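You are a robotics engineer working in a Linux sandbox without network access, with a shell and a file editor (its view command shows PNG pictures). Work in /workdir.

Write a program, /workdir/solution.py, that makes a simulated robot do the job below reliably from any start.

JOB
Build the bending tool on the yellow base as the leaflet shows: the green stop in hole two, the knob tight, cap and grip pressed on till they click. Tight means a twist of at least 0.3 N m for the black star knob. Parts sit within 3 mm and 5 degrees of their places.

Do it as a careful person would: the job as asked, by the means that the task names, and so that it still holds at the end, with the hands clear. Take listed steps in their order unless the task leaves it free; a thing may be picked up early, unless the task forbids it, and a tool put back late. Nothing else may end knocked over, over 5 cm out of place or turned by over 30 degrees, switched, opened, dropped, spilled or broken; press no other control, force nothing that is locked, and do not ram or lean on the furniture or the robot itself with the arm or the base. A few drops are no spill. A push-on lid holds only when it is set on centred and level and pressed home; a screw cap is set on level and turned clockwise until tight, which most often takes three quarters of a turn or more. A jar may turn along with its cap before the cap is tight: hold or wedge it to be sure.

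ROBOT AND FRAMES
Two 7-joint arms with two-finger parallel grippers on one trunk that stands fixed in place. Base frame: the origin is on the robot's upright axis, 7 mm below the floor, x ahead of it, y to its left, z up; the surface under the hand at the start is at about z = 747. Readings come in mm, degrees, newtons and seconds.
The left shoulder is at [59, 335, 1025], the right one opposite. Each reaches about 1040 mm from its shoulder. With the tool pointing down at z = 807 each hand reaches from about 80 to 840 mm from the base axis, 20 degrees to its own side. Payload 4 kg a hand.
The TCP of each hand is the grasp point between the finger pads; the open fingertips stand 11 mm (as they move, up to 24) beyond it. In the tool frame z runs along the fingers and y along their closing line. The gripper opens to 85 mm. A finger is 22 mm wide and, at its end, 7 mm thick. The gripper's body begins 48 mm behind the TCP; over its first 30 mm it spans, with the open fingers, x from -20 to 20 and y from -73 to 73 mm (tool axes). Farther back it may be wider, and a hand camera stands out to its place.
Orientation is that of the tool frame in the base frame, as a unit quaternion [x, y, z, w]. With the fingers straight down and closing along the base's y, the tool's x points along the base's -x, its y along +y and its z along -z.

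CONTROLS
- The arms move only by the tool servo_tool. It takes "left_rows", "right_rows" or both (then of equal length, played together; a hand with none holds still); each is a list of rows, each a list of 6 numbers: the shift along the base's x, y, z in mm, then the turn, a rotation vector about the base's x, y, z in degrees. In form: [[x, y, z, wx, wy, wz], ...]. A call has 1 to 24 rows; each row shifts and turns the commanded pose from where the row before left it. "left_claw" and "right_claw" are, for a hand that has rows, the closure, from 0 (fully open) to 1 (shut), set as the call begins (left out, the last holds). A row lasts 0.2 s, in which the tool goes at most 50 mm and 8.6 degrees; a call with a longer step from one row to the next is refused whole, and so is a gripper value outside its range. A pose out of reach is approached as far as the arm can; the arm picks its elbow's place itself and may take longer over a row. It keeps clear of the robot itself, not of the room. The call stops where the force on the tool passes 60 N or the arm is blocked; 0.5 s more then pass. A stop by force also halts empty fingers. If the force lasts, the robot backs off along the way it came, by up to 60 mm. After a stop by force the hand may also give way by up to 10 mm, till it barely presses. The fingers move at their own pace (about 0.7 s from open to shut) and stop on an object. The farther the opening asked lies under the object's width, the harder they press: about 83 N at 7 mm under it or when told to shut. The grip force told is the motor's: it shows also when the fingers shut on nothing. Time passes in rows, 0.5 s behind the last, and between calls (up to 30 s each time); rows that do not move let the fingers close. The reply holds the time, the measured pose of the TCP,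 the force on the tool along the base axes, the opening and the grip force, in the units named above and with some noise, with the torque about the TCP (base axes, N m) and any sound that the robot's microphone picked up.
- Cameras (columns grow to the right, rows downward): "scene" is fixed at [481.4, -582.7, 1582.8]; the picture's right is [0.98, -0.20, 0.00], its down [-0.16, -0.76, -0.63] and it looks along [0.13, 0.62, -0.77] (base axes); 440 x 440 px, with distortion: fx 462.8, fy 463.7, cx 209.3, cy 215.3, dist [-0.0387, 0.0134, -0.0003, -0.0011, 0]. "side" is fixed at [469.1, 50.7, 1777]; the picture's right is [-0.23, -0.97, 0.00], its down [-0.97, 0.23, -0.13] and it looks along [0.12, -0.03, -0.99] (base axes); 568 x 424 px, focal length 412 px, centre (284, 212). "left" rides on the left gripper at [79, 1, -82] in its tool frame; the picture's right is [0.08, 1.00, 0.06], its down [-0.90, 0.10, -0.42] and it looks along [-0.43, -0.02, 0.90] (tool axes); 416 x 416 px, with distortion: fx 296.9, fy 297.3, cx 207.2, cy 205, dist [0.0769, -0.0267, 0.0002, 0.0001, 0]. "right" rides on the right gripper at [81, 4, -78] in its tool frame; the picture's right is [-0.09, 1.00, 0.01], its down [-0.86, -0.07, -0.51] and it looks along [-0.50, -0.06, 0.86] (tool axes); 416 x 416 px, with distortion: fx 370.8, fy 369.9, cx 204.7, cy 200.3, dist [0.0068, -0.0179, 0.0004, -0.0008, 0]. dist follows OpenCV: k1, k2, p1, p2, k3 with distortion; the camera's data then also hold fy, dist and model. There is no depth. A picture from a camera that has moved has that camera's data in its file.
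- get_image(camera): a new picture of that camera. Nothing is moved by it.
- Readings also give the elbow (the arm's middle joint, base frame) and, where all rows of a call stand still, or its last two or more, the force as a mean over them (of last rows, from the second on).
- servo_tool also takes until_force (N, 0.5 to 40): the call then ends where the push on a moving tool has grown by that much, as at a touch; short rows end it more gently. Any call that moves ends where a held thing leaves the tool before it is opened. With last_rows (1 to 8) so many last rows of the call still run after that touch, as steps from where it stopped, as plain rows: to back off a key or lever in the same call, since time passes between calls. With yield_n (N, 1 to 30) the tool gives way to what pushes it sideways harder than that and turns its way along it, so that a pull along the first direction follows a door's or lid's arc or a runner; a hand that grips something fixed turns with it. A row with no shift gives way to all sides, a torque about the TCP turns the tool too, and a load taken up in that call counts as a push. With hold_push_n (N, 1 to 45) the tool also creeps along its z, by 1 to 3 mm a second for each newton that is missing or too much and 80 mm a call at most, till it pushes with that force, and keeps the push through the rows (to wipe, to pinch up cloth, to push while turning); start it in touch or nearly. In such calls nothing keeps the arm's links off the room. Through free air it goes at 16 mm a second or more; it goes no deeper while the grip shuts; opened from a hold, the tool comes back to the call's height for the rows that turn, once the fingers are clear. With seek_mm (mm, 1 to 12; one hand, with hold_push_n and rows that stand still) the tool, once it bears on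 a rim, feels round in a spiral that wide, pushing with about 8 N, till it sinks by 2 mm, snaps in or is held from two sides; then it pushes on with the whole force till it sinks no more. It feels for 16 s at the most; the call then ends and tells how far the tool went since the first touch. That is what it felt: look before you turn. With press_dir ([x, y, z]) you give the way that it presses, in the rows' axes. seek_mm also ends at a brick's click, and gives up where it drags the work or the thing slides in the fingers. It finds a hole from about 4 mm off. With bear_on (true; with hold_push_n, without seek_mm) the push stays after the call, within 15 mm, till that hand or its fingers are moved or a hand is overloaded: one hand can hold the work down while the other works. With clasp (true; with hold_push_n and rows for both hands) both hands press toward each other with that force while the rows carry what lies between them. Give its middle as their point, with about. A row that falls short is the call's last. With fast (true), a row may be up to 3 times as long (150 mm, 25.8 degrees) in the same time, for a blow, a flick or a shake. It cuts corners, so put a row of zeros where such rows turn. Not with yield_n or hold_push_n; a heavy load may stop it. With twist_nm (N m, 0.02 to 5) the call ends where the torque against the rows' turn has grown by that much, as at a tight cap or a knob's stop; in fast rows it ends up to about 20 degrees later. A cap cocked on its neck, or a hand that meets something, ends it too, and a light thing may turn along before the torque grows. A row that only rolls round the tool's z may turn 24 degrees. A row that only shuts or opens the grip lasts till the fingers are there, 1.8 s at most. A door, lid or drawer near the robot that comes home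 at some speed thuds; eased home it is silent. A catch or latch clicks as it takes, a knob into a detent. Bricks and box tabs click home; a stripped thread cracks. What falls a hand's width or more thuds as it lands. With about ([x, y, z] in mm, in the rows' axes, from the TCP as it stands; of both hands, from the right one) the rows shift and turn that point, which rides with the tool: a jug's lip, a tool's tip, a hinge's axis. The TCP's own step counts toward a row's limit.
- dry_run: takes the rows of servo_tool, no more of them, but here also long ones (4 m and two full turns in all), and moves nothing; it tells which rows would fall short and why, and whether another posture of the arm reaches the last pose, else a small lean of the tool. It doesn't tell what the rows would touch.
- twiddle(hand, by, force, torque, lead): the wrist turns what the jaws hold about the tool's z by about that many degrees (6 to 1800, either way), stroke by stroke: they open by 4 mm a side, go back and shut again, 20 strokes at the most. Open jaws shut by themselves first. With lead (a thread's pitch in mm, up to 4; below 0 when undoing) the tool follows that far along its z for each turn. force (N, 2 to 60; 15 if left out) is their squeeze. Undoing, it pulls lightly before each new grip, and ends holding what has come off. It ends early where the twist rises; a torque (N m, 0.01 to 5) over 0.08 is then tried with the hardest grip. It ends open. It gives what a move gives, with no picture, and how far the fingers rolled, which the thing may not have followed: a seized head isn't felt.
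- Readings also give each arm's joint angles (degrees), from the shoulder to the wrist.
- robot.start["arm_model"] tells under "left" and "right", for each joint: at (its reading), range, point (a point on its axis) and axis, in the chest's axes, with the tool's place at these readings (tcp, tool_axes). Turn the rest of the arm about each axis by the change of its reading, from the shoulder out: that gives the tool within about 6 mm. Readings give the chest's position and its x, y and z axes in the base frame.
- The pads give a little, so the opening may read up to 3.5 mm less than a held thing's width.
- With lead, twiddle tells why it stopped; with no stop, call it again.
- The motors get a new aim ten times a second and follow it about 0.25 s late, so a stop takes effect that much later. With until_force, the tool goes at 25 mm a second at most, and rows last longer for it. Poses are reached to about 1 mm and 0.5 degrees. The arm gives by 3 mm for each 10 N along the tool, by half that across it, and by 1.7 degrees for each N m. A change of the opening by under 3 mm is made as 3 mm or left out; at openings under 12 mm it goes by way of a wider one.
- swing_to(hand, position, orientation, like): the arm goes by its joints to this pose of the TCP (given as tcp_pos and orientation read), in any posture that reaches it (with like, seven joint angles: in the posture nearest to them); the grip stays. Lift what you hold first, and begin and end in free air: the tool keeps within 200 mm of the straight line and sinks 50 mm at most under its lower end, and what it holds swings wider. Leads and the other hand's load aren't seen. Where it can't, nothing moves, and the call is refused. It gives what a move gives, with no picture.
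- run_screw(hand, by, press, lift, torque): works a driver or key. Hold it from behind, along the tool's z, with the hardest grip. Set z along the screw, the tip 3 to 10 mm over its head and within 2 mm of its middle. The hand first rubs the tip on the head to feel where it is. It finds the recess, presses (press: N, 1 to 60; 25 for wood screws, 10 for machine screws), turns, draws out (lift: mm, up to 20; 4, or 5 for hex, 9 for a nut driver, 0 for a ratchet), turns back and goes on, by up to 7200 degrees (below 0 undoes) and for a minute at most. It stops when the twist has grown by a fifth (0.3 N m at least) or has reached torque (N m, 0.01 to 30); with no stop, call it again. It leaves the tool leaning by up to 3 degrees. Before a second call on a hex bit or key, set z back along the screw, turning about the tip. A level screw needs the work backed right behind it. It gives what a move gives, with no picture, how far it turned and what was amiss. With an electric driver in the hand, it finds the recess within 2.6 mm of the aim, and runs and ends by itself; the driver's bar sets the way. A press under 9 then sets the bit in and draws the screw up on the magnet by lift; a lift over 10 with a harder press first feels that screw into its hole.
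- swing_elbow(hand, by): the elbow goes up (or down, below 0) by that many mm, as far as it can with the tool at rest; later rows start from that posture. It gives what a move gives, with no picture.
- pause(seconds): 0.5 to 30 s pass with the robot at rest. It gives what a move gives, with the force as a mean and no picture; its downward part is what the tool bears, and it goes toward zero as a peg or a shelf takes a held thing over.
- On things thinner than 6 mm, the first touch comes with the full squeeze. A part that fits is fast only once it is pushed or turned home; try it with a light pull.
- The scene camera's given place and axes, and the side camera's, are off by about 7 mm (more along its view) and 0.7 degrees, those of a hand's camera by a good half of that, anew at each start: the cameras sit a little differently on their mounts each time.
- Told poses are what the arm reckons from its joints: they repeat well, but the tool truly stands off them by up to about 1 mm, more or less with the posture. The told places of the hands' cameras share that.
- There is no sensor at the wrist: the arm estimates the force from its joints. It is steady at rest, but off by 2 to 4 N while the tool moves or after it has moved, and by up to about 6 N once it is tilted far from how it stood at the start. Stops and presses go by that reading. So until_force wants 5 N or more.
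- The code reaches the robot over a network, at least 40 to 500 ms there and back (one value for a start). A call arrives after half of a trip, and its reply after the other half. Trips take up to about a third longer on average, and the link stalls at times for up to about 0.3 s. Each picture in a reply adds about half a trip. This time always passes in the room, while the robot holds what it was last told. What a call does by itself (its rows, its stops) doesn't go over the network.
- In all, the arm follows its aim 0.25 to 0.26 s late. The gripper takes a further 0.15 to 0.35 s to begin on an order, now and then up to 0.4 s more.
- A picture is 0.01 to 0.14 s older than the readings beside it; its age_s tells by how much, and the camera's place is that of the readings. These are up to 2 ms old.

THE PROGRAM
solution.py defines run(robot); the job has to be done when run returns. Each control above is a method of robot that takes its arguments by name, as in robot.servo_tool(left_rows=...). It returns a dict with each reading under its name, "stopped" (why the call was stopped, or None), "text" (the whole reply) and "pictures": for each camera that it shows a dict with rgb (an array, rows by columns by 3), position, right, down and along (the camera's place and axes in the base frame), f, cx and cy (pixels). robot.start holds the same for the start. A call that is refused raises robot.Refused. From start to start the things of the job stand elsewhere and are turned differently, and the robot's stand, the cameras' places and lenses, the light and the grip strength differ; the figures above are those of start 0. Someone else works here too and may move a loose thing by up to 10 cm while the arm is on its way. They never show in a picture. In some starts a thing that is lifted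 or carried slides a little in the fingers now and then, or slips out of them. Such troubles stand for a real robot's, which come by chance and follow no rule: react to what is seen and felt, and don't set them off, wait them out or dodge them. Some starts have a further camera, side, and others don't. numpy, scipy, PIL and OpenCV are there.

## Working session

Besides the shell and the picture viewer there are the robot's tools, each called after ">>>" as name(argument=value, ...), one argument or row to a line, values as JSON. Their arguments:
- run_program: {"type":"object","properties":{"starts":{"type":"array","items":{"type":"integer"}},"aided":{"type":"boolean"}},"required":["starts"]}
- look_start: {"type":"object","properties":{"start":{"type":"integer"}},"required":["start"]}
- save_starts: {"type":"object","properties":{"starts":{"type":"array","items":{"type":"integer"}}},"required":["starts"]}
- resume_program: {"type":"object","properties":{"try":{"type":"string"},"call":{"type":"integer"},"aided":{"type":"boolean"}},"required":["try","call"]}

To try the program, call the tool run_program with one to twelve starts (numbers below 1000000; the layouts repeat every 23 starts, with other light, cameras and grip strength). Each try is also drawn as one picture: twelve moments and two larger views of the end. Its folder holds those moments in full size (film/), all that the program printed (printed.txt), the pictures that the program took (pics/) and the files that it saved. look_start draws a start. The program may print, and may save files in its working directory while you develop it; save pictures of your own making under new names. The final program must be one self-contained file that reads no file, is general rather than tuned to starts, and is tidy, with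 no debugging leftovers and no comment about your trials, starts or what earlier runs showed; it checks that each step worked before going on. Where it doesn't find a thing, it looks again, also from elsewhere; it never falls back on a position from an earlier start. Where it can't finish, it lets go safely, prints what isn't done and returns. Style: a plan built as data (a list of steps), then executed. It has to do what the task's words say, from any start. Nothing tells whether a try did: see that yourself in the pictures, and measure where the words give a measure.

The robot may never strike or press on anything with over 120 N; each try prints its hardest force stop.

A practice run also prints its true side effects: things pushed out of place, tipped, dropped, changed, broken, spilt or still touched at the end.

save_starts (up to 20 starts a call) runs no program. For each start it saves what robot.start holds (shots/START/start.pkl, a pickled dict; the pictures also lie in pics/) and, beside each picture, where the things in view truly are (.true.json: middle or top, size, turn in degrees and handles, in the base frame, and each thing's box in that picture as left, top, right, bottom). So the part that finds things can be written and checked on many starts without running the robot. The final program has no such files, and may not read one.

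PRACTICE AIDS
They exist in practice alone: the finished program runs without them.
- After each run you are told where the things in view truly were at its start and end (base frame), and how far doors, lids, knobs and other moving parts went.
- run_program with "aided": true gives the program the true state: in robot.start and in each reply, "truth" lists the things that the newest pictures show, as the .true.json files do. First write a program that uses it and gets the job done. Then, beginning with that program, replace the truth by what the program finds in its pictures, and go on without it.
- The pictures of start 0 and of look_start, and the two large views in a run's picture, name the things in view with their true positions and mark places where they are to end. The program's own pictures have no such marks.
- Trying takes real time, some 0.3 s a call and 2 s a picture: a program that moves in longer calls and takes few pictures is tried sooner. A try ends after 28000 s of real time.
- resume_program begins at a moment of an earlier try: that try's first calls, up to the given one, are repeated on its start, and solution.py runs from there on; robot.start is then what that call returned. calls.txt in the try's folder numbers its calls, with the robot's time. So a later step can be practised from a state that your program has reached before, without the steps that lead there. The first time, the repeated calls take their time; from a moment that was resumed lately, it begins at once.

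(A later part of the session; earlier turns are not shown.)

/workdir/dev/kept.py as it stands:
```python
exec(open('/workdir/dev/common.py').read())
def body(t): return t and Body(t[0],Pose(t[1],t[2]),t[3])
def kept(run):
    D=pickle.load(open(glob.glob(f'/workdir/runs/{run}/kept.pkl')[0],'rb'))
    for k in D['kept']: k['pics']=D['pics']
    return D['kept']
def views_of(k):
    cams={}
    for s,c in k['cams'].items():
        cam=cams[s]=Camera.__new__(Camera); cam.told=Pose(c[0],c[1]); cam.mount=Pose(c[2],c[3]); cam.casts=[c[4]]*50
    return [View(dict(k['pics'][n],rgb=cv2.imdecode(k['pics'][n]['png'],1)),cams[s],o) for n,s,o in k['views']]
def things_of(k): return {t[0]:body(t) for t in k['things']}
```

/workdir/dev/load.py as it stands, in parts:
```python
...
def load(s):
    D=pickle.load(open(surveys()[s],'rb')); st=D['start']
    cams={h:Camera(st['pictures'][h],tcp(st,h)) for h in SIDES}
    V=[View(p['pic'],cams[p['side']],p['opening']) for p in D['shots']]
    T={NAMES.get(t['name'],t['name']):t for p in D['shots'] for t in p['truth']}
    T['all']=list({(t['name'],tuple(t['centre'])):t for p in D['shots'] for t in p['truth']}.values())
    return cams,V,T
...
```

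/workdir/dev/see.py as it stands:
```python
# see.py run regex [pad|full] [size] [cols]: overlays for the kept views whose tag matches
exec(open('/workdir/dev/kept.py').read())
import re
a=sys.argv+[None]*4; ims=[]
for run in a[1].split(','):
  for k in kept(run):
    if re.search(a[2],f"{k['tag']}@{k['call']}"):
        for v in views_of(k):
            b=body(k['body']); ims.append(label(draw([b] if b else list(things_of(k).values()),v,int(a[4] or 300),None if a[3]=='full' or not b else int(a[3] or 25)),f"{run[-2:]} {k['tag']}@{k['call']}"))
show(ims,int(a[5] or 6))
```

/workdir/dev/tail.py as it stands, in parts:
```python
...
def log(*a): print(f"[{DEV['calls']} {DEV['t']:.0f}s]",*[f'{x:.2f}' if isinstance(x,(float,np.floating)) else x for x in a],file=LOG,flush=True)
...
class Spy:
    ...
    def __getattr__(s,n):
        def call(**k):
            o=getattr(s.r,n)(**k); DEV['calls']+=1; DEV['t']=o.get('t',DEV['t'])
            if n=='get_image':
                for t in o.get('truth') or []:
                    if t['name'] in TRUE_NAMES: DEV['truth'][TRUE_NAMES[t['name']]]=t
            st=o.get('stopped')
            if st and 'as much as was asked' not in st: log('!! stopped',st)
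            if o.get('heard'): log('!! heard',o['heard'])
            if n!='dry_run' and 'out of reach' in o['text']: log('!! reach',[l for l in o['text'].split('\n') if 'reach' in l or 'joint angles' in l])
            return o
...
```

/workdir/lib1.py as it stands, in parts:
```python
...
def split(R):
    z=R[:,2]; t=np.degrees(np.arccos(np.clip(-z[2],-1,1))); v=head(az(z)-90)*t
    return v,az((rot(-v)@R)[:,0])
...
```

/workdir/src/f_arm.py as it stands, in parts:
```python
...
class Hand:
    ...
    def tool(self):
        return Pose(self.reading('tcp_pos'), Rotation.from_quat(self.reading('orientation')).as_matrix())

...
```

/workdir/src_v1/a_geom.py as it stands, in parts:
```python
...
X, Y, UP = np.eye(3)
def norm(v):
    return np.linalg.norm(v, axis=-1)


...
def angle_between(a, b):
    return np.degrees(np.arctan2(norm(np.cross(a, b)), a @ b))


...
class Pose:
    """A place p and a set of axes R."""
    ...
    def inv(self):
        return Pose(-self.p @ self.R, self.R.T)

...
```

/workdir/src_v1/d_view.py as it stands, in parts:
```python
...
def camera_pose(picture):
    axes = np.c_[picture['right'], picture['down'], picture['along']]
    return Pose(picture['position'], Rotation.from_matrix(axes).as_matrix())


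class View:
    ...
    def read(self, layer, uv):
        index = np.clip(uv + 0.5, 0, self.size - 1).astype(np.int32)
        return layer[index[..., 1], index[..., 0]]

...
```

>>> run_program(
  starts=[1,2,9,10],
  aided=true,
)

```text
start 1: the program ran to its end; ended at 1903 s after 1127 calls; force stops 0; side effects: none; picture: runs/024_start1/film.png
truly, at the start (base frame, mm): bar stop middle [462.0, 138.0, 770.0], turned -176.0 degrees; thrust ring middle [706.0, 329.0, 748.0], turned -73.0 degrees; bending lever middle [676.0, -126.0, 761.0], turned -160.0 degrees; forming die middle [597.0, 422.0, 748.0], turned 53.0 degrees; thick washer middle [540.0, 277.0, 747.0], turned 122.0 degrees; roller pin middle [729.0, 214.0, 759.0], turned 115.0 degrees; steel roller middle [515.0, 57.0, 746.0], turned -178.0 degrees; black star knob middle [490.0, -104.0, 748.0], turned -87.0 degrees; pin cap middle [749.0, -267.0, 743.0], turned 88.0 degrees; lever grip middle [556.0, -54.0, 749.0], turned 104.0 degrees; plain baluster middle [691.0, -368.0, 827.0], turned -96.0 degrees; twisted baluster middle [749.0, -373.0, 827.0], turned -96.0 degrees; plain baluster middle [807.0, -379.0, 827.0], turned -96.0 degrees; pin holder middle [623.0, 303.0, 744.0], turned -73.0 degrees; bar stand middle [749.0, -373.0, 751.0], turned -96.0 degrees
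truly, at the end (base frame, mm): bar stop middle [462.0, 138.0, 770.0], turned -176.0 degrees; thrust ring middle [651.0, 54.0, 760.0], turned -103.0 degrees; bending lever middle [645.0, -28.0, 793.0], turned -94.0 degrees; forming die middle [651.0, 54.0, 798.0], turned 18.0 degrees; thick washer middle [651.0, 54.0, 813.0], turned 52.0 degrees; roller pin middle [660.0, 247.0, 745.0], turned -103.0 degrees; steel roller middle [515.0, 57.0, 746.0], turned -178.0 degrees; black star knob middle [651.0, 54.0, 827.0], turned -102.0 degrees; pin cap middle [749.0, -267.0, 743.0], turned 88.0 degrees; lever grip middle [556.0, -54.0, 749.0], turned 104.0 degrees; plain baluster middle [691.0, -368.0, 827.0], turned -96.0 degrees; twisted baluster middle [749.0, -373.0, 827.0], turned -96.0 degrees
row 1 steps farther than a row can; nothing moved
row 1 steps farther than a row can; nothing moved
row 1 steps farther than a row can; nothing moved
the pin would not go down onto its seat
the left hand was stopped (stopped in row 13 (left hand): the held thing left the tool; the commanded pose is now the measured one)
neither hand can take the pin to its seat
neither hand can take the pin to its seat
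neither hand can take the pin to its seat
neither hand can take the pin to its seat
Not done: fit the pin, fit the roller, press the cap, press the grip, fit the stop, straighten the lever

start 2: the program ran to its end; ended at 1861 s after 1154 calls; force stops 0; side effects: none; picture: runs/024_start2/film.png
truly, at the start (base frame, mm): bar stop middle [451.0, 63.0, 772.0], turned -120.0 degrees; thrust ring middle [669.0, 378.0, 751.0], turned -42.0 degrees; bending lever middle [660.0, -169.0, 764.0], turned -172.0 degrees; forming die middle [519.0, -124.0, 751.0], turned -4.0 degrees; thick washer middle [542.0, 276.0, 750.0], turned -45.0 degrees; roller pin middle [619.0, 171.0, 762.0], turned -24.0 degrees; steel roller middle [452.0, 273.0, 749.0], turned -133.0 degrees; black star knob middle [764.0, 326.0, 751.0], turned -56.0 degrees; pin cap middle [682.0, -227.0, 747.0], turned -83.0 degrees; lever grip middle [574.0, -52.0, 752.0], turned 83.0 degrees; plain baluster middle [622.0, -316.0, 831.0], turned -94.0 degrees; twisted baluster middle [680.0, -321.0, 831.0], turned -94.0 degrees; pin holder middle [605.0, 327.0, 748.0], turned -51.0 degrees; plain baluster middle [738.0, -325.0, 831.0], turned -94.0 degrees; bar stand middle [680.0, -321.0, 755.0], turned -94.0 degrees; lever rest middle [695.0, 57.0, 749.0], turned -91.0 degrees
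truly, at the end (base frame, mm): bar stop middle [581.0, 120.0, 777.0], turned -86.0 degrees; thrust ring middle [595.0, 71.0, 762.0], turned -162.0 degrees; bending lever middle [603.0, -6.0, 794.0], turned -84.0 degrees; forming die middle [595.0, 71.0, 798.0], turned 124.0 degrees; thick washer middle [595.0, 71.0, 812.0], turned -49.0 degrees; roller pin middle [600.0, 22.0, 795.0], turned -140.0 degrees; steel roller middle [600.0, 22.0, 799.0], turned 143.0 degrees; black star knob middle [595.0, 71.0, 826.0], turned -56.0 degrees; pin cap middle [600.0, 22.0, 815.0], turned -34.0 degrees; lever grip middle [612.0, -91.0, 817.0], turned 81.0 degrees; head rail middle [562.0, -624.0, 758.0], turned -43.0 degrees; rail rest middle [562.0, -624.0, 747.0], turned -43.0 degrees; plain baluster middle [622.0, -316.0, 831.0], turned -94.0 degrees; twisted baluster middle [680.0, -321.0, 831.0], turned -94.0 degrees; pin holder middle [605.0, 327.0, 748.0], turned -51.0 degrees
row 1 steps farther than a row can; nothing moved
row 1 steps farther than a row can; nothing moved
the lever does not point as it should
The bending tool is built.

start 9: the program ran to its end; ended at 1507 s after 935 calls; force stops 0; side effects: none; picture: runs/024_start9/film.png
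truly, at the start (base frame, mm): bar stop middle [569.0, 536.0, 779.0], turned -60.0 degrees; thrust ring middle [671.0, 456.0, 757.0], turned -82.0 degrees; bending lever middle [576.0, 35.0, 770.0], turned -64.0 degrees; forming die middle [554.0, 322.0, 757.0], turned -55.0 degrees; thick washer middle [497.0, 450.0, 756.0], turned 80.0 degrees; roller pin middle [481.0, 311.0, 768.0], turned -178.0 degrees; steel roller middle [550.0, -113.0, 755.0], turned 179.0 degrees; black star knob middle [437.0, 216.0, 757.0], turned -138.0 degrees; pin cap middle [383.0, 6.0, 752.0], turned 81.0 degrees; lever grip middle [455.0, -107.0, 758.0], turned 48.0 degrees; plain baluster middle [599.0, -227.0, 836.0], turned -111.0 degrees; twisted baluster middle [653.0, -248.0, 836.0], turned -111.0 degrees; pin holder middle [584.0, 453.0, 754.0], turned -88.0 degrees; bar stand middle [653.0, -248.0, 760.0], turned -111.0 degrees
truly, at the end (base frame, mm): bar stop middle [598.0, 239.0, 785.0], turned -110.0 degrees; thrust ring middle [613.0, 187.0, 769.0], turned -54.0 degrees; bending lever middle [620.0, 104.0, 802.0], turned -84.0 degrees; forming die middle [613.0, 187.0, 807.0], turned -55.0 degrees; thick washer middle [613.0, 187.0, 822.0], turned 106.0 degrees; roller pin middle [618.0, 135.0, 804.0], turned 113.0 degrees; steel roller middle [618.0, 135.0, 808.0], turned 83.0 degrees; black star knob middle [613.0, 187.0, 837.0], turned 12.0 degrees; pin cap middle [618.0, 135.0, 825.0], turned 122.0 degrees; lever grip middle [629.0, 14.0, 828.0], turned 62.0 degrees; head rail middle [579.0, -515.0, 763.0], turned -57.0 degrees; rail rest middle [579.0, -515.0, 752.0], turned -57.0 degrees; pin holder middle [584.0, 453.0, 754.0], turned -88.0 degrees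; plain baluster middle [599.0, -227.0, 836.0], turned -111.0 degrees; twisted baluster middle [653.0, -248.0, 836.0], turned -111.0 degrees
the right hand was stopped (out of reach)
the right hand was stopped (out of reach)
row 1 steps farther than a row can; nothing moved
The bending tool is built.

start 10: the program ran to its end; ended at 2033 s after 1274 calls; force stops 0; side effects: none; picture: runs/024_start10/film.png
truly, at the start (base frame, mm): bar stop middle [626.0, 174.0, 776.0], turned -34.0 degrees; thrust ring middle [758.0, 308.0, 751.0], turned 137.0 degrees; bending lever middle [649.0, -122.0, 769.0], turned 14.0 degrees; forming die middle [676.0, 200.0, 756.0], turned 78.0 degrees; thick washer middle [600.0, 281.0, 755.0], turned -107.0 degrees; roller pin middle [694.0, 367.0, 767.0], turned 148.0 degrees; steel roller middle [481.0, -9.0, 754.0], turned 172.0 degrees; black star knob middle [498.0, 82.0, 756.0], turned 180.0 degrees; pin cap middle [756.0, -272.0, 751.0], turned -129.0 degrees; lever grip middle [630.0, -287.0, 757.0], turned 112.0 degrees; pin holder middle [683.0, 281.0, 753.0], turned -90.0 degrees
truly, at the end (base frame, mm): bar stop middle [659.0, 117.0, 782.0], turned -86.0 degrees; thrust ring middle [676.0, 69.0, 767.0], turned 61.0 degrees; bending lever middle [688.0, -9.0, 799.0], turned -81.0 degrees; forming die middle [676.0, 69.0, 803.0], turned 71.0 degrees; thick washer middle [676.0, 69.0, 817.0], turned -138.0 degrees; roller pin middle [684.0, 20.0, 800.0], turned 65.0 degrees; steel roller middle [684.0, 20.0, 804.0], turned 127.0 degrees; black star knob middle [676.0, 69.0, 831.0], turned 72.0 degrees; pin cap middle [684.0, 20.0, 821.0], turned 84.0 degrees; lever grip middle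 [702.0, -94.0, 823.0], turned -73.0 degrees; head rail middle [661.0, -645.0, 762.0], turned -67.0 degrees; rail rest middle [661.0, -645.0, 752.0], turned -67.0 degrees; plain baluster middle [767.0, -389.0, 836.0], turned -33.0 degrees
row 1 steps farther than a row can; nothing moved
the pin would not go down onto its seat
the cap would not go down onto its seat
the lever does not point as it should
the lever was not found
The bending tool is built.
```

```bash
cd /workdir && cat > lg <<'E'
#!/bin/sh
# lg RUN FROM TO [exclude-regex]: condensed log between two call numbers
awk -v a=$2 -v b=$3 '{c=substr($1,2)+0; if ($1 !~ /^\[/ || (c>=a && c<=b)) print}' /workdir/runs/$1/log.txt | grep -Ev "${4:-zzzz}" | sed -E 's/ +/ /g; s/\[ /[/g; s/ \]/]/g; s/^\[([0-9]+) [0-9]+s\]/\1/; s/; the commanded pose is now the measured one//g' | cut -c1-${W:-170}
E
chmod +x lg; ./lg 024_start9 0 2000 | grep -E "==|SETB|!!|UNWIND|SLID|inspect|poke|cpu" ; ./lg 024_start9 0 2000 | sed -n '/stroke/,/== step 5/p' | head -48
```

```text
2 UNWIND left [116.5 -20.5 138.6 84. 13.5 80.6 -8.4]
91 == step 0 ring
123 poke 0 -4.22 [-0.46 0.25 -4.22] [2.5 0.4 1.4]
132 inspect ring [0.36 0.11 -0.1] 1.57 0.49 0.65 err [0.5 -0.6 -0.9] tilt 0
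132 == step 1 lever
172 poke 0 -0.79 [-0.32 -0.24 -0.79] [-3.1 0.3 -3.4]
181 inspect lever [0.36 -0.17 -0.21] -0.29 0.63 0.61 err [0.4 -0.1 0.8] tilt 1
181 == step 2 die
186 !! reach ['left_joint angles: [14.6, 31.3, 77.7, 84.7, -30.4, 88.0, 32.1]', 'right_joint angles: [77.0, 59.1, 6.6, 52.3, 39.4, 60.0, -85.4]', 'right hand out of reach
186 SETBACK the right hand was stopped (out of reach)
189 !! reach ['left_joint angles: [14.6, 31.3, 77.7, 84.7, -30.4, 88.0, 32.1]', 'right_joint angles: [77.0, 59.0, 6.6, 52.3, 39.4, 60.1, -85.2]', 'right hand out of reach
189 SETBACK the right hand was stopped (out of reach)
190 == step 2 die
225 poke 0 0.20 [-0.34 -0.1 0.6] [-0.8 -0.7 1.]
234 inspect die [-0.11 0.07 0.9] 1.12 0.70 0.69 err [0.1 -0.6 -0.2] tilt 1
234 == step 3 washer
264 poke 0 1.24 [-0.17 -0.21 1.24] [-0.3 0.9 2.2]
273 inspect washer [0.36 0.11 0.93] 0.59 0.72 0.78 err [0.5 -0.6 -0.2] tilt 1
273 == step 4 knob
306 poke 0 0.49 [-0.11 0.12 0.49] [-0.3 0.8 2.1]
315 inspect knob [-0.43 0.27 7.75] 0.08 0.71 0.72 err [-0.2 -0.4 -1.5] tilt 0
398 !! stopped stopped in row 5 (left hand): the torque grew by the amount asked
405 !! stopped stopped in row 4 (left hand): the torque grew by the amount asked
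412 !! stopped stopped in row 2 (left hand): the torque grew by the amount asked
419 !! stopped stopped in row 2 (left hand): the torque grew by the amount asked
426 !! stopped stopped in row 2 (left hand): the torque grew by the amount asked
433 !! stopped stopped in row 2 (left hand): the torque grew by the amount asked
440 !! stopped stopped in row 2 (left hand): the torque grew by the amount asked
447 !! stopped stopped in row 2 (left hand): the torque grew by the amount asked
454 !! stopped stopped in row 2 (left hand): the torque grew by the amount asked
461 !! stopped stopped in row 2 (left hand): the torque grew by the amount asked
468 !! stopped stopped in row 2 (left hand): the torque grew by the amount asked
475 !! stopped stopped in row 2 (left hand): the torque grew by the amount asked
482 !! stopped stopped in row 2 (left hand): the torque grew by the amount asked
489 !! stopped stopped in row 2 (left hand): the torque grew by the amount asked
496 !! stopped stopped in row 2 (left hand): the torque grew by the amount asked
503 !! stopped stopped in row 2 (left hand): the torque grew by the amount asked
510 !! stopped stopped in row 2 (left hand): the torque grew by the amount asked
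517 !! stopped stopped in row 2 (left hand): the torque grew by the amount asked
524 !! stopped stopped in row 2 (left hand): the torque grew by the amount asked
531 !! stopped stopped in row 2 (left hand): the torque grew by the amount asked
538 !! stopped stopped in row 1 (left hand): the torque grew by the amount asked
545 SETBACK row 1 steps farther than a row can; nothing moved
549 == step 4 knob
556 inspect knob [-0.26 0.49 -0.34] 11.79 0.63 0.73 err [-0.1 -0.2 -1.6] tilt 0
573 !! stopped stopped in row 2 (left hand): the torque grew by the amount asked
580 !! stopped stopped in row 2 (left hand): the torque grew by the amount asked
587 !! stopped stopped in row 2 (left hand): the torque grew by the amount asked
594 !! stopped stopped in row 2 (left hand): the torque grew by the amount asked
601 !! stopped stopped in row 2 (left hand): the torque grew by the amount asked
608 !! stopped stopped in row 2 (left hand): the torque grew by the amount asked
615 !! stopped stopped in row 2 (left hand): the torque grew by the amount asked
622 !! stopped stopped in row 2 (left hand): the torque grew by the amount asked
629 !! stopped stopped in row 2 (left hand): the torque grew by the amount asked
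636 !! stopped stopped in row 2 (left hand): the torque grew by the amount asked
643 !! stopped stopped in row 2 (left hand): the torque grew by the amount asked
650 !! stopped stopped in row 2 (left hand): the torque grew by the amount asked
657 !! stopped stopped in row 2 (left hand): the torque grew by the amount asked
664 !! stopped stopped in row 2 (left hand): the torque grew by the amount asked
694 inspect knob [-0.32 0.65 -0.01] 6.88 0.56 0.69 err [-0.1 -0. -1.2] tilt 0
694 == step 5 pin
716 SLID
726 poke 0 2.66 [-0.33 -0.34 2.66] [-1.8 1.6 1.]
735 inspect pin [0.09 1.07 0.47] 1.47 0.52 0.68 err [0.9 0.4 -0.6] tilt 1
735 == step 6 roller
769 poke 0 0.43 [-0.43 0.3 0.53] [-0.6 0.6 -1.]
778 inspect roller [-0.02 0.39 0.51] 2.46 0.65 0.72 err [0.8 -0.3 -1.1] tilt 1
778 == step 7 cap
808 poke 0 5.84 [-0.1 -0.65 5.84] [-2.9 1.5 2.1]
811 poke 1 5.84 [0.6 -0.15 5.84] [0.1 -0.4 -0.1]
815 poke 2 -0.06 [-0. 0.25 0.04] [-0.9 2.5 1.8]
817 !! heard snap
827 inspect cap [-0.01 1.65 1.01] -0.59 0.69 0.63 err [0. 0.7 0.3] tilt 1
827 == step 8 grip
859 poke 0 10.22 [0.03 -0.31 34.69] [-1.2 -0.4 1.5]
862 poke 1 10.52 [0.53 -0.51 34.99] [-2.4 -0.8 1.2]
865 poke 2 9.32 [0.23 0.09 33.79] [-0.6 0. 1.6]
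868 poke 3 -2.78 [-0.27 -0.01 21.69] [-1.5 -0.4 2.3]
871 poke 0 -1.31 [0.36 -0.04 -1.31] [-1.5 0.5 4.8]
876 !! heard snap
886 inspect grip [-0.25 1.24 0.41] 0.46 0.62 0.70 err [0.7 -0.5 -0.2] tilt 1
886 == step 9 stop
917 poke 0 -0.41 [-0.72 0.28 -0.31] [0.2 1.2 -0.4]
926 inspect stop [-0.39 0.11 -0.02] 10.57 0.73 0.72 err [0.6 0.2 -0.9] tilt 0
926 == step 10 lever
933 inspect lever [0.26 0.47 -1.09] 0.35 0.41 0.63 err [1.2 0.7 -0.1] tilt 1
934 cpu 75.50
315 stroke left 25 65.13 0.00
330 at [0.24 -0.89 -0.03]
331 shut [-0.16 0.01 -0.03] 36.70 [-2.6 0.7 0.]
332 free [-0.06 0.11 -0.08] [-3. 0.9 0.5] [-0.05 0.02 0.22]
336 at [0.34 -0.39 0.42]
337 shut [-0.26 0.01 0.62] 36.70 [0.4 1.3 -1.1]
338 free [-0.26 0.01 0.17] [-0.7 0.4 0.7] [-0.06 -0.24 0.08]
342 at [0.54 0.31 1.17]
343 shut [0.14 0.51 0.97] 36.70 [-4.4 0.2 1.]
344 free [-0.46 -0.59 1.12] [-2.8 0.9 0.7] [0.04 -0.08 0.02]
348 at [0.14 -0.19 1.02]
349 shut [-0.26 0.01 1.02] 36.70 [-2.6 1.5 -0.2]
350 free [0.04 0.21 0.87] [-0.8 0.1 2.1] [0.01 0.03 0.06]
354 at [-0.06 0.61 -0.23]
355 shut [0.24 0.71 -0.23] 36.70 [-1.4 0.3 -0.7]
356 free [-0.36 -0.69 -0.08] [-0.6 -3.4 -0.1] [-0.04 -0.03 0.16]
360 at [0.14 0.41 -0.18]
361 shut [0.14 0.41 -0.18] 37.20 [-1.5 -0.7 0.5]
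362 free [-0.26 -0.69 -0.23] [-1.4 -3. -1.2] [0.07 -0.07 0.1]
366 at [0.14 0.21 0.57]
367 shut [-0.16 0.41 0.67] 37.20 [-1. 1.1 0.6]
368 free [-0.26 -0.29 0.32] [-1. -1.9 0.5] [-0.1 0.12 0.12]
372 at [0.44 0.51 1.22]
373 shut [0.14 0.21 0.02] 37.20 [-0.9 0.1 -0.3]
374 free [-0.46 -0.39 -0.03] [-2.3 -0.4 0.8] [0.07 -0.17 0.05]
378 at [0.14 0.31 0.57]
379 shut [0.04 0.51 0.87] 36.70 [-0.7 0. 0.1]
380 free [-0.26 -0.19 0.82] [-4.7 -0.9 0.9] [0.36 -0.04 0.06]
384 at [-0.06 0.11 1.02]
385 shut [-0.06 0.31 1.02] 36.70 [1.7 0.2 -0.4]
386 free [-0.26 -0.29 0.67] [-3. -0.3 1.5] [0.49 -0.4 0.14]
390 at [0.14 0.81 0.97]
391 shut [0.34 0.71 1.07] 36.70 [0.3 -0.6 -0.2]
392 free [-0.46 -0.39 1.11] [-2.5 -2.6 0.3] [-0.12 -0.37 0.25]
396 at [0.34 0.51 -0.19]
397 shut [-0.06 -0.19 -0.09] 36.70 [-1. -1.2 -0.5]
398 !! stopped stopped in row 5 (left hand): the torque grew by the amount asked
404 twist 3 0.00 [-0.26 -0.19 -0.49] 36.70 [-1.8 2.7 -0.7]
405 !! stopped stopped in row 4 (left hand): the torque grew by the amount asked
411 twist 5 0.06 [-0.56 -0.39 -0.79] 36.70 [-3.4 3. -0.2]
412 !! stopped stopped in row 2 (left hand): the torque grew by the amount asked
418 twist 6 -0.02 [-0.66 -0.19 -1.69] 36.70 [0.5 -2.7 -0.4]
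419 !! stopped stopped in row 2 (left hand): the torque grew by the amount asked
425 twist 7 -0.26 [-0.66 -0.09 -1.99] 36.70 [-0.1 -0.5 2.6]
426 !! stopped stopped in row 2 (left hand): the torque grew by the amount asked
432 twist 8 -0.16 [-0.66 -0.19 -2.19] 36.70 [-2. 4. 0.3]
433 !! stopped stopped in row 2 (left hand): the torque grew by the amount asked
439 twist 9 -0.10 [-0.66 -0.19 -2.49] 36.70 [-0.6 0.3 0.2]
```

```bash
cd /workdir && sed -i "s/if st and 'as much as was asked' not in st:/if st and 'asked' not in st:/" dev/tail.py; for r in 9 1 2 10; do echo "-- $r"; grep -E "twist|SETB.*row 1|  stroke" runs/024_start$r/log.txt | awk '{ if ($3=="twist") printf "%s:%s ", $4,$5; else printf "\n%s\n", $3 }'; echo; done; ./lg 024_start9 440 694 "stopped" | awk 'NR%3==0' | head -20; sed -n '396,400p;536,546p' runs/024_start9/calls.txt | cut -c1-300
```

```text
-- 9

stroke
3:0.00 5:0.06 6:-0.02 7:-0.26 8:-0.16 9:-0.10 10:-0.34 11:-0.23 12:-0.12 13:0.18 14:-0.15 15:-0.39 16:-0.02 17:-0.38 18:0.14 19:-0.40 20:-0.41 21:-0.43 22:-0.68 23:-0.53 24:-0.28 
SETBACK

stroke
1:-0.31 2:-0.10 3:-0.28 4:-0.05 5:-0.19 6:-0.15 7:0.01 8:-0.12 9:0.16 10:-0.02 11:0.03 12:0.09 13:0.08 14:0.26 15:1.31 16:0.75 
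-- 1

stroke
16:0.19 17:0.10 18:-0.05 19:0.14 20:-0.24 21:-0.12 22:-0.37 23:-0.13 24:-0.19 
SETBACK

stroke
1:-0.07 2:-0.15 3:-0.33 4:-0.40 5:-0.34 6:-0.22 7:-0.11 8:-0.63 9:-0.29 10:-0.04 11:-0.00 12:-0.25 13:-0.15 14:-0.33 15:-0.13 16:-0.32 17:-0.47 18:-0.33 19:-0.39 20:-0.45 21:-0.43 22:-0.10 23:-0.17 24:0.01 
SETBACK

stroke
1:-0.54 2:-0.94 3:-0.72 4:-0.57 5:-0.08 6:-0.11 7:-0.41 8:-0.18 9:-0.13 10:0.02 11:-0.08 12:-0.33 13:0.10 14:-0.11 15:-0.57 16:0.12 
SETBACK

stroke
1:-0.43 2:-0.17 3:-0.43 4:0.02 5:-0.63 6:-0.49 7:-0.37 8:-0.25 9:-0.52 10:0.02 11:0.23 12:1.29 13:1.91 
SETBACK

-- 2

stroke
18:-0.12 19:-0.16 20:-0.14 21:-0.21 22:-0.19 23:-0.14 24:-0.13 
SETBACK

stroke
1:-0.36 2:-0.29 3:-0.26 4:-0.39 5:-0.36 6:-0.42 7:-0.36 8:-0.51 9:-0.49 10:-0.49 11:-0.34 12:-0.37 13:-0.49 14:-0.34 15:-0.58 16:-0.62 17:-0.59 18:-0.33 19:-0.45 20:-0.38 21:-0.37 22:-0.56 23:-0.52 24:-0.47 
SETBACK

stroke
1:-0.42 2:-0.55 3:-0.21 4:-0.46 5:0.01 6:-0.09 7:-0.44 8:-0.37 9:-0.29 10:-0.27 11:-0.14 12:-0.03 13:-0.07 14:0.16 15:0.00 16:0.15 17:-0.39 18:0.26 19:0.76 20:0.73 
-- 10

stroke
13:-0.18 14:-0.34 15:-0.14 16:-0.29 17:-0.34 18:-0.47 19:-0.41 20:-0.46 21:-0.24 22:-0.56 23:-0.72 24:-0.23 
SETBACK

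stroke
1:-0.30 2:-0.18 3:-0.09 4:-0.05 5:0.08 6:-0.00 7:0.05 8:0.21 9:1.11 10:0.75 
460 twist 12 -0.12 [-0.56 -0.29 -3.69] 36.70 [-1.2 3.9 0.2]
481 twist 15 -0.39 [-0.46 -0.29 -4.59] 36.70 [-1.9 3. 1.3]
502 twist 18 0.14 [-0.26 0.11 -5.29] 36.70 [0.9 -0.4 2.8]
523 twist 21 -0.43 [0.04 0.01 -5.99] 36.70 [1.2 -1.4 1.4]
544 twist 24 -0.28 [0.44 0.21 -6.49] 36.70 [-1.8 1.5 -1.2]
556 inspect knob [-0.26 0.49 -0.34] 11.79 0.63 0.73 err [-0.1 -0.2 -1.6] tilt 0
572 shut [-0.59 -0.72 0.41] 37.20 [1.6 -0.6 0.1]
593 twist 3 -0.28 [-0.79 -0.02 -1.89] 37.20 [-1.9 0.9 -0.6]
614 twist 6 -0.15 [-0.79 -0.12 -3.93] 37.20 [1.2 -0.4 0.4]
635 twist 9 0.16 [-0.69 -0.02 -5.83] 37.20 [-0.3 -2.1 1.4]
656 twist 12 0.09 [-0.29 0.88 -8.33] 37.20 [2.8 0.5 0.2]
677 twist 15 1.31 [-0.09 1.38 -10.13] 37.90 [1.5 5.1 -0.9]
694 == step 5 pin
396 734.2 s servo_tool
397 735.7 s servo_tool
398 737.3 s servo_tool
399 738.4 s pause
400 739.6 s pause
536 896.1 s pause
537 897.3 s pause
538 898.3 s servo_tool
539 899.5 s pause
540 900.6 s pause
541 901.8 s pause
542 903.0 s pause
543 904.2 s pause
544 905.3 s pause
545 906.6 s servo_tool
546 907.9 s pause
```

```bash
cd /workdir && grep "reach" runs/024_start9/log.txt | head -1 | cut -c1-600; ./lg 024_start9 132 190 | head -20; ./lg 024_start9 694 730;  ./lg 024_start1 0 3000 | sed -n '/== step 5/,$p' | grep -v "poke [3-9]\|poke [12][0-9]" | head -40
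```

```text
[186 334s] !! reach ['left_joint angles: [14.6, 31.3, 77.7, 84.7, -30.4, 88.0, 32.1]', 'right_joint angles: [77.0, 59.1, 6.6, 52.3, 39.4, 60.0, -85.4]', 'right hand out of reach, approached as far as the arm can: row 16 (row 16: the arm would meet the other arm; short by 10.0 mm and 6.0 degrees)']
132 inspect ring [0.36 0.11 -0.1] 1.57 0.49 0.65 err [0.5 -0.6 -0.9] tilt 0
132 == step 1 lever
143 locate lever [539. 111.21 746.1] [-0.19 0.6 0.4] 0.76 [0.79] err [-0.2 -0.1 0.1] tilt 5
143 fit lever right cost 0.56 pick yaw 116 slant 25 [628. 30. 11. 57. 96.] place [613. 186. 772.] yaw 95 slant 20 [669. 27. 3. 59. 65.]
150 track 45 [0.22 -0.73 0.] -0.01 0.72 err [-0. -0.9 0.1] tilt 5
153 track 15 [-0.11 -0.09 0.] 0.04 0.63 err [-0.1 -0.9 0.1] tilt 5
157 shut -0.07 37.70 37.36 96.1 [-0.32 -0.04 0.] 0.60 err [0.8 -0.9 0.1] tilt 5
160 hold [-0.08 -0.01 0.1] [0.27 -0.03 -0.8] 0.66 37.70 err [-0.9 0.6 -0.2] tilt 5
165 hold [-0.01 -0. -0.09] [0.27 -0.03 -0.8] 0.64 37.70 err [-0.4 0.3 0.2] tilt 0
165 sight [-0.06 -0.55 -0.01] 0.69 1.00
168 hold [-0.12 0. -0.01] [0.27 -0.03 -0.8] 0.64 37.70 err [-0.8 0.8 -0.4] tilt 1
168 sight [-0.05 -0.52 0.27] 0.69 1.00
172 poke 0 -0.79 [-0.32 -0.24 -0.79] [-3.1 0.3 -3.4]
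181 inspect lever [0.36 -0.17 -0.21] -0.29 0.63 0.61 err [0.4 -0.1 0.8] tilt 1
181 == step 2 die
186 !! reach ['left_joint angles: [14.6, 31.3, 77.7, 84.7, -30.4, 88.0, 32.1]', 'right_joint angles: [77.0, 59.1, 6.6, 52.3, 39.4, 60.0, -85.4]', 'right hand out of reach
186 SETBACK the right hand was stopped (out of reach)
189 !! reach ['left_joint angles: [14.6, 31.3, 77.7, 84.7, -30.4, 88.0, 32.1]', 'right_joint angles: [77.0, 59.0, 6.6, 52.3, 39.4, 60.1, -85.2]', 'right hand out of reach
189 SETBACK the right hand was stopped (out of reach)
190 == step 2 die
694 inspect knob [-0.32 0.65 -0.01] 6.88 0.56 0.69 err [-0.1 -0. -1.2] tilt 0
694 == step 5 pin
701 locate pin [481.39 311.04 744.88] [0.17 0.01 0.37] 0.58 [0.45] err [0.4 0. 0.2] tilt 0
701 fit pin left cost 0.13 pick yaw -16 slant 0 [429. 53. 26. 36. 11.] place [617. 135. 780.] yaw -85 slant 1 [605. 39. 18. 61. -53.]
706 track 45 [-0.56 0.14 -0.] 0.00 0.57 err [-0.2 0.2 -0.3] tilt 0
709 track 15 [-1. -0.17 -0.] -0.00 0.53 err [-1.2 0. -0.3] tilt 0
713 shut 0.05 11.50 11.93 95.5 [-0.07 0.65 -0.] 0.36 err [-1.2 0.7 -0.3] tilt 0
716 hold [2.78 0.04 -2.94] [-1.48 -0.03 2.23] 0.45 11.50 err [-0.7 0.1 1.2] tilt 0
716 SLID
721 hold [-0.13 0.03 0.29] [-1.48 -0.03 2.23] 0.53 11.50 err [1.1 -0.7 -2.6] tilt 1
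721 sight [-0.22 0.44 0.28] 0.71 0.66
721 lever 0.08 [-0.13 -0.19 0.15] 0.71 err [0.3 -0.1 -0.6] tilt 1
724 hold [-0.31 0.03 0.58] [-1.48 -0.03 2.23] 0.52 11.50 err [1. 0.2 -1.7] tilt 1
724 sight [-0.31 0.56 0.27] 0.74 0.59
724 lever 0.05 [-0.14 -0.1 0.21] 0.72 err [0.1 0.1 -0.6] tilt 1
726 poke 0 2.66 [-0.33 -0.34 2.66] [-1.8 1.6 1.]
946 == step 5 pin
953 locate pin [729.03 213.53 735.88] [-0.34 -0.12 -0.44] 0.65 [0.59] err [0. -0.5 0.2] tilt 0
953 fit pin left cost 0.29 pick yaw 10 slant 12 [623. 32. 26. 49. 38.] place [662. 3. 771.] yaw -78 slant 11 [658. 31. 7. 61. -49.]
958 track 45 [0.18 -0.12 -0.] -0.00 0.62 err [0.2 -0.6 0.2] tilt 0
961 track 15 [-0.49 -0.11 -0.] -0.00 0.59 err [-0.3 -0.7 0.2] tilt 0
965 shut -0.30 11.50 11.90 97.5 [-0.62 -0.43 -0.] 0.44 err [-0.9 -0.1 0.2] tilt 0
968 hold [1.95 -0.01 -1.86] [-1.51 0.04 2.12] 0.45 11.50 err [-0.6 -0.5 -0.1] tilt 0
968 SLID
973 hold [-0.24 -0.03 -0.25] [-1.51 0.04 2.12] 0.48 11.50 err [1.7 -0.9 -1.6] tilt 1
973 sight [-0.41 0.16 0.25] 0.69 0.48
973 lever 0.44 [-0.01 0.01 0.01] 0.05 err [23.1 1. 0.7] tilt 1
976 hold [0.28 -0.02 -0.45] [-1.51 0.04 2.12] 0.42 11.50 err [1.4 -0.5 -2.4] tilt 1
976 sight [-0.54 0.44 0.35] 0.67 0.41
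976 lever 0.95 [0.01 0.01 0.] 0.05 err [23.7 1.4 0.8] tilt 1
978 poke 0 15.75 [1.25 -0.95 15.75] [0.7 0.9 -1.]
981 poke 1 15.55 [1.55 -0.05 15.55] [0.1 -0.7 -0.6]
984 poke 2 15.75 [1.05 0.85 15.75] [0. 1.4 -2.6]
1056 SETBACK the pin would not go down onto its seat
1060 !! stopped stopped in row 13 (left hand): the held thing left the tool
1060 !! heard thud
1060 SETBACK the left hand was stopped (stopped in row 13 (left hand): the held thing left the tool)
1063 == step 5 pin
1078 found pin [667.7 225.58 749.88] 103.50 0.38 err [0.9 0.2 -0.6] tilt 104
1086 locate pin [667.23 225.74 750.08] [-0.47 0.15 0.2] 0.51 [0.34] err [0.5 0.4 -0.4] tilt 104
1086 SETBACK neither hand can take the pin to its seat
1090 == step 5 pin
1097 locate pin [667.41 226.04 749.81] [0.18 0.31 -0.63] 0.50 [0.47] err [0.5 0.6 -0.6] tilt 104
1097 SETBACK neither hand can take the pin to its seat
1101 == step 5 pin
1108 locate pin [667.51 226.29 749.37] [0.11 0.25 -1.07] 0.49 [0.47] err [0.5 0.8 -1.1] tilt 104
1108 SETBACK neither hand can take the pin to its seat
1112 == step 5 pin
1119 locate pin [667.68 226.39 749.29] [0.17 0.1 -1.15] 0.49 [0.45] err [0.7 0.9 -1.1] tilt 104
1119 SETBACK neither hand can take the pin to its seat
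1124 cpu 72.95
```

```bash
cd /workdir && ./lg 024_start10 0 3000 | sed -n '/== step 5/,$p' | grep -v "poke [3-9]\|poke 1[0-9]\|poke 2[0-5]\|track\|locate\|press" | head -120
```

```text
604 == step 5 pin
611 fit pin left cost 0.36 pick yaw -59 slant 12 [611. 35. 5. 52. -63.] place [683. 20. 779.] yaw -81 slant 11 [673. 29. 6. 65. -54.]
623 shut 0.57 11.20 11.28 59.4 [0.01 0.03 -0.] 0.42 err [-0.2 -0.8 0.4] tilt 0
626 hold [1.61 0.04 -1.59] [-1.92 -0.02 2.1] 0.45 11.20 err [0. -0.6 -0.5] tilt 0
626 SLID
631 hold [-4.3 -0.01 5.17] [-1.92 -0.02 2.1] 0.42 11.20 err [2.2 0.1 -2.5] tilt 1
631 SLID
631 sight [0.72 -0.15 -0.1] 0.71 0.52
631 lever 0.55 [-0.14 0.13 0.17] 0.69 err [0.3 0.2 0.9] tilt 1
634 hold [-1.32 -0.01 -0.03] [-1.92 -0.02 2.1] 0.43 11.20 err [-1.9 -0.3 2.9] tilt 1
634 SLID
634 sight [0.75 -0.11 0.06] 0.70 0.38
634 lever 0.51 [-0.06 0. 0.1] 0.73 err [0.3 0.1 1.] tilt 1
636 poke 0 8.52 [0.69 -1.24 8.52] [-1. -1. -0.1]
639 poke 1 8.62 [1.99 -0.94 8.62] [-1. 0.6 0.]
642 poke 2 8.42 [1.49 -0.64 8.42] [0.1 0. -1.1]
735 poke 26 8.02 [3.49 -6.64 8.72] [-0.5 -0.5 -1.]
735 SETBACK the pin would not go down onto its seat
740 hold [5.54 0.03 -5.31] [-1.92 -0.02 2.1] 0.46 11.20 err [-3.4 -0.4 2.9] tilt 0
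740 SLID
748 == step 5 pin
755 fit pin right cost 0.42 pick yaw 109 slant 12 [477. 48. 5. 38. 83.] place [683. 20. 779.] yaw 69 slant 13 [675. 28. 7. 62. 40.]
768 shut -0.06 11.20 11.28 59.9 [0.14 -0.59 -0.] 0.33 err [-0.2 -0.6 0.5] tilt 0
771 hold [-1.02 -0.02 1.25] [-3.03 -0.01 2.94] 0.36 11.20 err [-1.1 -0.5 -0.7] tilt 0
771 SLID
774 hold [4.77 -0.02 -3.7] [-3.03 -0.01 2.94] 0.48 11.20 err [-1.7 -0.6 0.1] tilt 1
774 SLID
774 sight [0.18 0.76 1.08] 0.74 0.98
774 lever 1.02 [-0.09 0.13 -0.03] 0.68 err [-0.6 1.2 1.9] tilt 1
777 hold [0.56 -0.02 -0.69] [-3.03 -0.01 2.94] 0.50 11.20 err [3.4 -0.4 -3.2] tilt 1
777 sight [0.37 0.52 0.93] 0.73 0.95
777 lever 0.98 [-0.08 0.08 -0.03] 0.71 err [-0.5 0.9 1.8] tilt 1
780 poke 0 2.42 [0.02 1.67 2.52] [0.2 2.6 1.1]
789 lever 0.62 [0.04 0.55 -0.13] 0.64 err [-0.2 0.8 0.7] tilt 1
789 inspect pin [-0.17 0.74 0.59] -1.25 0.48 0.67 err [-1.1 0.7 1.4] tilt 1
789 == step 6 roller
796 fit roller right cost 0.45 pick yaw 114 slant 12 [524. 42. 5. 41. 79.] place [683. 20. 795.] yaw 69 slant 13 [675. 28. 7. 62. 40.]
808 shut 0.27 30.00 30.08 59.7 [0.24 -0.03 0.] 0.37 err [-0. 0.3 0.7] tilt 0
811 hold [-0.68 -0. 0.5] [1.78 0.04 -1.9] 0.60 30.00 err [0.9 -0.6 -0.3] tilt 0
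814 hold [-0.41 0. 0.29] [1.78 0.04 -1.9] 0.72 30.00 err [-0.1 -1.1 -0.6] tilt 1
814 sight [-0.09 0.91 0.95] 0.74 0.98
814 lever 0.86 [-0. -0.02 0.04] 0.75 err [-0. 1.2 1.8] tilt 1
817 hold [-0.53 0.01 0.42] [1.78 0.04 -1.9] 0.72 30.00 err [0.8 -0.7 -0.6] tilt 0
817 sight [0.07 0.86 0.8] 0.73 0.98
817 lever 0.70 [-0.01 -0.01 0.01] 0.73 err [-0.1 1.1 1.7] tilt 1
820 poke 0 -0.26 [-0.5 -0.5 -0.26] [0. 2.2 1.9]
829 lever 0.61 [0.08 0.5 -0.08] 0.65 err [-0.2 0.7 0.8] tilt 1
829 inspect roller [0.35 0.12 0.7] 1.33 0.72 0.72 err [-0.6 0.1 0.8] tilt 1
829 == step 7 cap
836 fit cap right cost 0.76 pick yaw -43 slant 24 [622. 30. 47. 51. -86.] place [683. 20. 816.] yaw 84 slant 25 [658. 31. 9. 57. 68.]
851 shut 1.24 20.40 20.68 59.7 [-0.19 -1.18 -0.] 0.41 err [-1.4 -0. 0.9] tilt 0
854 hold [0.79 -0.05 -0.3] [-0.44 0.01 0.52] 0.47 20.40 err [-1. 1.1 -0.8] tilt 0
859 hold [6.95 -0.05 -6.42] [-0.44 0.01 0.52] 0.37 20.40 err [0.1 0.5 -0.8] tilt 1
859 SLID
859 sight [0.1 0.72 0.84] 0.72 0.97
859 lever 0.65 [0.06 0. 0.01] 0.87 err [-0. 1. 1.7] tilt 1
862 hold [-0.42 -0.03 0.13] [-0.44 0.01 0.52] 0.41 20.40 err [7.3 1. -7.6] tilt 1
862 sight [0.29 0.69 0.96] 0.73 0.97
862 lever 0.64 [0.06 0. 0.02] 0.90 err [0.1 0.9 1.8] tilt 1
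864 poke 0 15.16 [1.54 0.42 15.16] [-2.4 0.1 -0.7]
867 poke 1 15.26 [2.04 0.02 15.26] [-1. 0.3 1.3]
870 poke 2 15.26 [1.94 0.92 15.26] [-1. 0.1 1.7]
946 poke 26 9.06 [3.14 3.62 9.06] [-2. -1.2 2.4]
946 SETBACK the cap would not go down onto its seat
953 hold [-1.65 -0.07 1.] [-0.44 0.01 0.52] 0.31 20.40 err [7. 0.9 -7.2] tilt 1
953 SLID
960 == step 7 cap
967 fit cap left cost 0.34 pick yaw -99 slant 12 [479. 46. 6. 35. -76.] place [683. 20. 816.] yaw -36 slant 11 [650. 35. 16. 58. -1.]
980 shut 0.02 20.40 20.68 59.3 [-0.21 -0.47 0.] 0.46 err [0.3 -1. 0.9] tilt 0
983 hold [0.45 0.05 -0.77] [0.4 0.01 -0.46] 0.64 20.40 err [1.7 -0.4 -0.6] tilt 0
988 hold [-0.59 0.06 0.38] [0.4 0.01 -0.46] 0.64 20.40 err [0.7 0.4 -0.4] tilt 1
988 sight [0.59 -0.55 0.08] 0.71 0.59
988 lever 0.96 [-0.02 0.38 -0.16] 0.57 err [-0.2 0.2 0.8] tilt 1
991 hold [0.67 0.05 -0.99] [0.4 0.01 -0.46] 0.63 20.40 err [1.6 0.1 -0.8] tilt 1
991 sight [0.77 -0.47 -0.02] 0.68 0.49
991 lever 0.97 [0.02 0.09 -0.03] 0.53 err [0. -0. 0.8] tilt 1
993 poke 0 0.24 [0.7 0.04 0.24] [-2. 0.6 2.4]
997 !! heard snap
1007 lever 0.92 [0.55 -0.12 -0.11] 0.61 err [-0.3 0.2 0.7] tilt 1
1007 inspect cap [0.26 -0.7 -0.28] 1.46 0.75 0.63 err [-0.4 -1. -0.3] tilt 1
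1007 == step 8 grip
1014 fit grip right cost 2.56 pick yaw -68 slant 30 [646. 26. 11. 74. -56.] place [703. -94. 791.] yaw 100 slant 61 [693. 14. 44. 84. 115.]
1027 shut -0.36 23.10 24.44 10.2 [-0.65 0.46 0.] 0.49 err [-0.5 2.2 0.5] tilt 90
1030 hold [0.09 -0.04 -0.24] [0.33 -0. -0.57] 0.47 23.10 err [-2.2 -0. 0.8] tilt 90
1035 hold [-0.08 -0.01 0.19] [0.33 -0. -0.57] 0.50 23.10 err [0.7 -0.3 1.] tilt 1
1035 sight [0.38 0.51 0.89] 0.77 1.00
1035 lever 1.01 [0.02 -0.08 -0.01] 0.70 err [-0.3 0.8 1.7] tilt 1
1038 hold [-0.27 -0. 0.48] [0.33 -0. -0.57] 0.49 23.10 err [0.7 0.4 0.1] tilt 1
1038 sight [0.43 0.39 1.01] 0.77 1.00
1038 lever 1.02 [0.03 -0.04 0.] 0.76 err [-0.2 0.7 1.9] tilt 1
1040 poke 0 -2.72 [0.03 0.35 19.65] [-1.3 1.4 0.3]
1043 poke 0 -1.75 [0.13 0.55 -1.75] [-1.5 3.1 1.]
1047 !! heard snap
1057 lever 1.03 [0.04 0.15 -0.28] 0.65 err [-0.7 0.5 0.6] tilt 1
1057 inspect grip [0.2 0.29 -0.06] 8.69 0.71 0.66 err [-0.8 0. 0.8] tilt 1
1057 == step 9 stop
1064 fit stop left cost 0.18 pick yaw -13 slant 0 [595. 39. 18. 57. 15.] place [658. 118. 751.] yaw -66 slant 0 [644. 33. 16. 66. -37.]
1077 shut 0.50 26.00 26.32 59.5 [0.27 0.07 -0.] 0.48 err [0.8 -0.1 1.3] tilt 0
1080 hold [2.22 -0.03 -4.71] [-0.72 0.05 0.86] 0.73 26.00 err [-0. 0.3 -1.2] tilt 0
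1080 SLID
1083 hold [-2.49 0. 4.89] [-0.72 0.05 0.86] 0.62 26.00 err [3. 0.5 -5.4] tilt 0
1083 SLID
1083 sight [0.4 -0.48 -0.24] 0.68 0.87
1086 hold [2.53 0.01 -1.97] [-0.72 0.05 0.86] 0.38 26.00 err [0.9 0.5 -0.7] tilt 0
1086 SLID
1086 sight [0.36 -0.51 -0.07] 0.66 0.85
1089 poke 0 1.79 [1.09 -1.65 1.79] [2.4 -2.1 -2.7]
1098 inspect stop [0.6 -0.31 -0.62] 14.33 0.76 0.67 err [0. 0.3 0.3] tilt 0
1098 == step 10 lever
1105 inspect lever [0.77 1.64 40.02] 151.17 0.29 0.21 err [13.6 152.6 41.8] tilt 1
1105 SETBACK the lever does not point as it should
1109 == step 10 lever
1237 SETBACK the lever was not found
1241 == step 10 lever
1248 inspect lever [0.94 -1.42 -3.92] 1.14 0.33 0.73 err [0.3 -0.6 -2.1] tilt 1
1262 shut 1.40 24.10 24.44 17.5 [-0.5 -0.07 0.] 0.49 err [-1.5 0.3 0.9] tilt 1
1262 askew 1.05
1272 inspect lever [0.14 -0.19 -0.64] 0.49 0.36 0.80 err [-0.3 0.5 1.1] tilt 1
1273 cpu 72.01
```

```bash
cd /workdir && cat > dev/slides.py <<'E'
exec(open('/workdir/dev/kept.py').read())
for run in sys.argv[1:]:
  for d in sorted(glob.glob(f'/workdir/runs/{run}')):
    n=0
    for k in kept(d.split('/')[-1]):
        kind,_,name=k['tag'].partition('_')
        if kind in('shut','hold') and name in k['truth']:
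            num,s,o=k['views'][0]; c=k['cams'][s]; tool=camera_pose(k['pics'][num])@Pose(c[0],c[1]).inv()
            p=tool.inv()(k['truth'][name]['centre'])
            if kind=='shut': p0=p; n+=1
            elif norm(p-p0)>1.6: print(d[-12:],k['call'],name,'tool',p-p0,'world',tool.R@(p-p0),'slant',round(angle_between(tool.axis,-UP)),'tilt',k['truth'][name].get('tilt')); p0=p
    print(d[-12:],n,'holds')
E
python dev/slides.py '023*' '024*'; python - <<'E'
import pickle,glob,numpy as np
for s in list(range(0,23,2))+[9]:
    st=pickle.load(open(f'/workdir/shots/{s}/start.pkl','rb')); print(s,*[np.round(st[k]).astype(int) for k in ('left_tcp_pos','left_joint angles','right_tcp_pos','right_joint angles')])
E
```

```text
s/023_start1 161 ring tool [-1.15  0.33  1.17] world [-0.29 -0.2  -1.64] slant 49 tilt 9
s/023_start1 464 knob tool [ 0.63  0.61 -5.1 ] world [ 0.29 -0.84  5.1 ] slant 0 tilt 0
s/023_start1 8 holds
s/023_start2 6 holds
s/023_start5 8 holds
s/023_start9 6 holds
s/024_start1 6 holds
/024_start10 1035 grip tool [-2.9  -0.01 -0.27] world [ 0.27 -1.64 -2.4 ] slant 61 tilt 1
/024_start10 13 holds
s/024_start2 900 pin tool [ 0.39 -0.07  1.69] world [ 0.11 -0.37 -1.7 ] slant 1 tilt 1
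s/024_start2 12 holds
s/024_start9 10 holds
0 [ 491  232 1043] [ -9  22 -31  83  11  78 157] [ 426 -175 1109] [-13  17 -50  81  13  88 144]
2 [ 499  216 1058] [-12  25 -42  79  17  82 151] [ 528 -125 1024] [  4  33 -36  71  19  82 142]
4 [ 474  266 1042] [-21  21 -42  88  14  77 158] [ 455  -72 1087] [ 21  23 -20  71   8  87 140]
6 [ 403  222 1109] [135 -32  80  90  32  95 126] [ 414 -200 1086] [-27  19 -65  88  17  84 142]
8 [ 439  137 1097] [  7  18 -28  78   8  86 145] [ 427 -170 1102] [-20  23 -65  81  21  89 136]
10 [ 499  214 1052] [-21  32 -62  79  28  85 141] [ 436 -144 1126] [  3  18 -34  74  10  91 145]
12 [ 429  165 1083] [ -5  16 -39  84  10  83 146] [ 476 -262 1031] [-34  32 -71  88  30  81 142]
14 [ 489  237 1036] [-19  25 -47  84  19  78 151] [ 483 -249 1057] [-23  24 -52  83  19  82 151]
16 [ 511  185 1032] [ -7  29 -41  78  19  80 146] [ 439 -136 1046] [ -1  21 -41  86  14  78 140]
18 [ 418  192 1111] [-12  13 -42  83   9  87 150] [ 416 -196 1100] [-22  16 -56  85  13  86 146]
20 [ 517  166 1031] [ -1  29 -34  76  16  80 148] [ 489 -238 1072] [-26  30 -65  79  27  87 144]
22 [ 328  552 1085] [ -31    5   10   94   -1   81 -139] [ 493 -229 1055] [-24  30 -62  81  26  84 143]
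9 [ 394  374 1108] [106 -33  74  93  32  96 149] [ 375  -37 1028] [ 38  18  -7  88   2  74 135]
```

```bash
cd /workdir && ./lg 024_start2 0 3000 | sed -n '/== step 10/,$p' | head -50; grep -h UNWIND runs/024*/log.txt; python dev/see.py 024_start10 'hold_(pin|cap|stop|roller)@(626|631|811|814|854|859|1080|1083|1086)|shut_(pin@623|cap@851|stop)' 25 250 6
```

```text
1103 == step 10 lever
1110 inspect lever [0.97 -0.23 37.27] 3.50 0.26 0.27 err [4.1 0.7 38.1] tilt 1
1110 SETBACK the lever does not point as it should
1114 == step 10 lever
1121 inspect lever [0.71 -0.11 -0.97] 1.16 0.24 0.79 err [0.7 0.4 -0.1] tilt 1
1128 inspect lever [0.48 -0.2 -0.68] 1.21 0.25 0.79 err [0.6 0.3 0.2] tilt 1
1134 track 45 [-0.46 -0.3 0.] -0.00 0.63 err [-0.9 -0.2 0.6] tilt 1
1137 track 15 [0.21 0.3 0.] -0.00 0.68 err [-0.7 0.1 0.6] tilt 1
1141 shut -0.26 23.50 24.09 14.3 [-0.08 -0.28 0.] 0.52 err [-0.8 -0.2 0.6] tilt 1
1141 askew 1.17
1151 inspect lever [-0.45 -0.28 -1.2] 0.22 0.38 0.76 err [-0.7 0.1 -0.4] tilt 1
1152 cpu 102.77
[2 6s] UNWIND left [116.5 -20.5 138.6  84.   13.5  80.6  -8.4]
```

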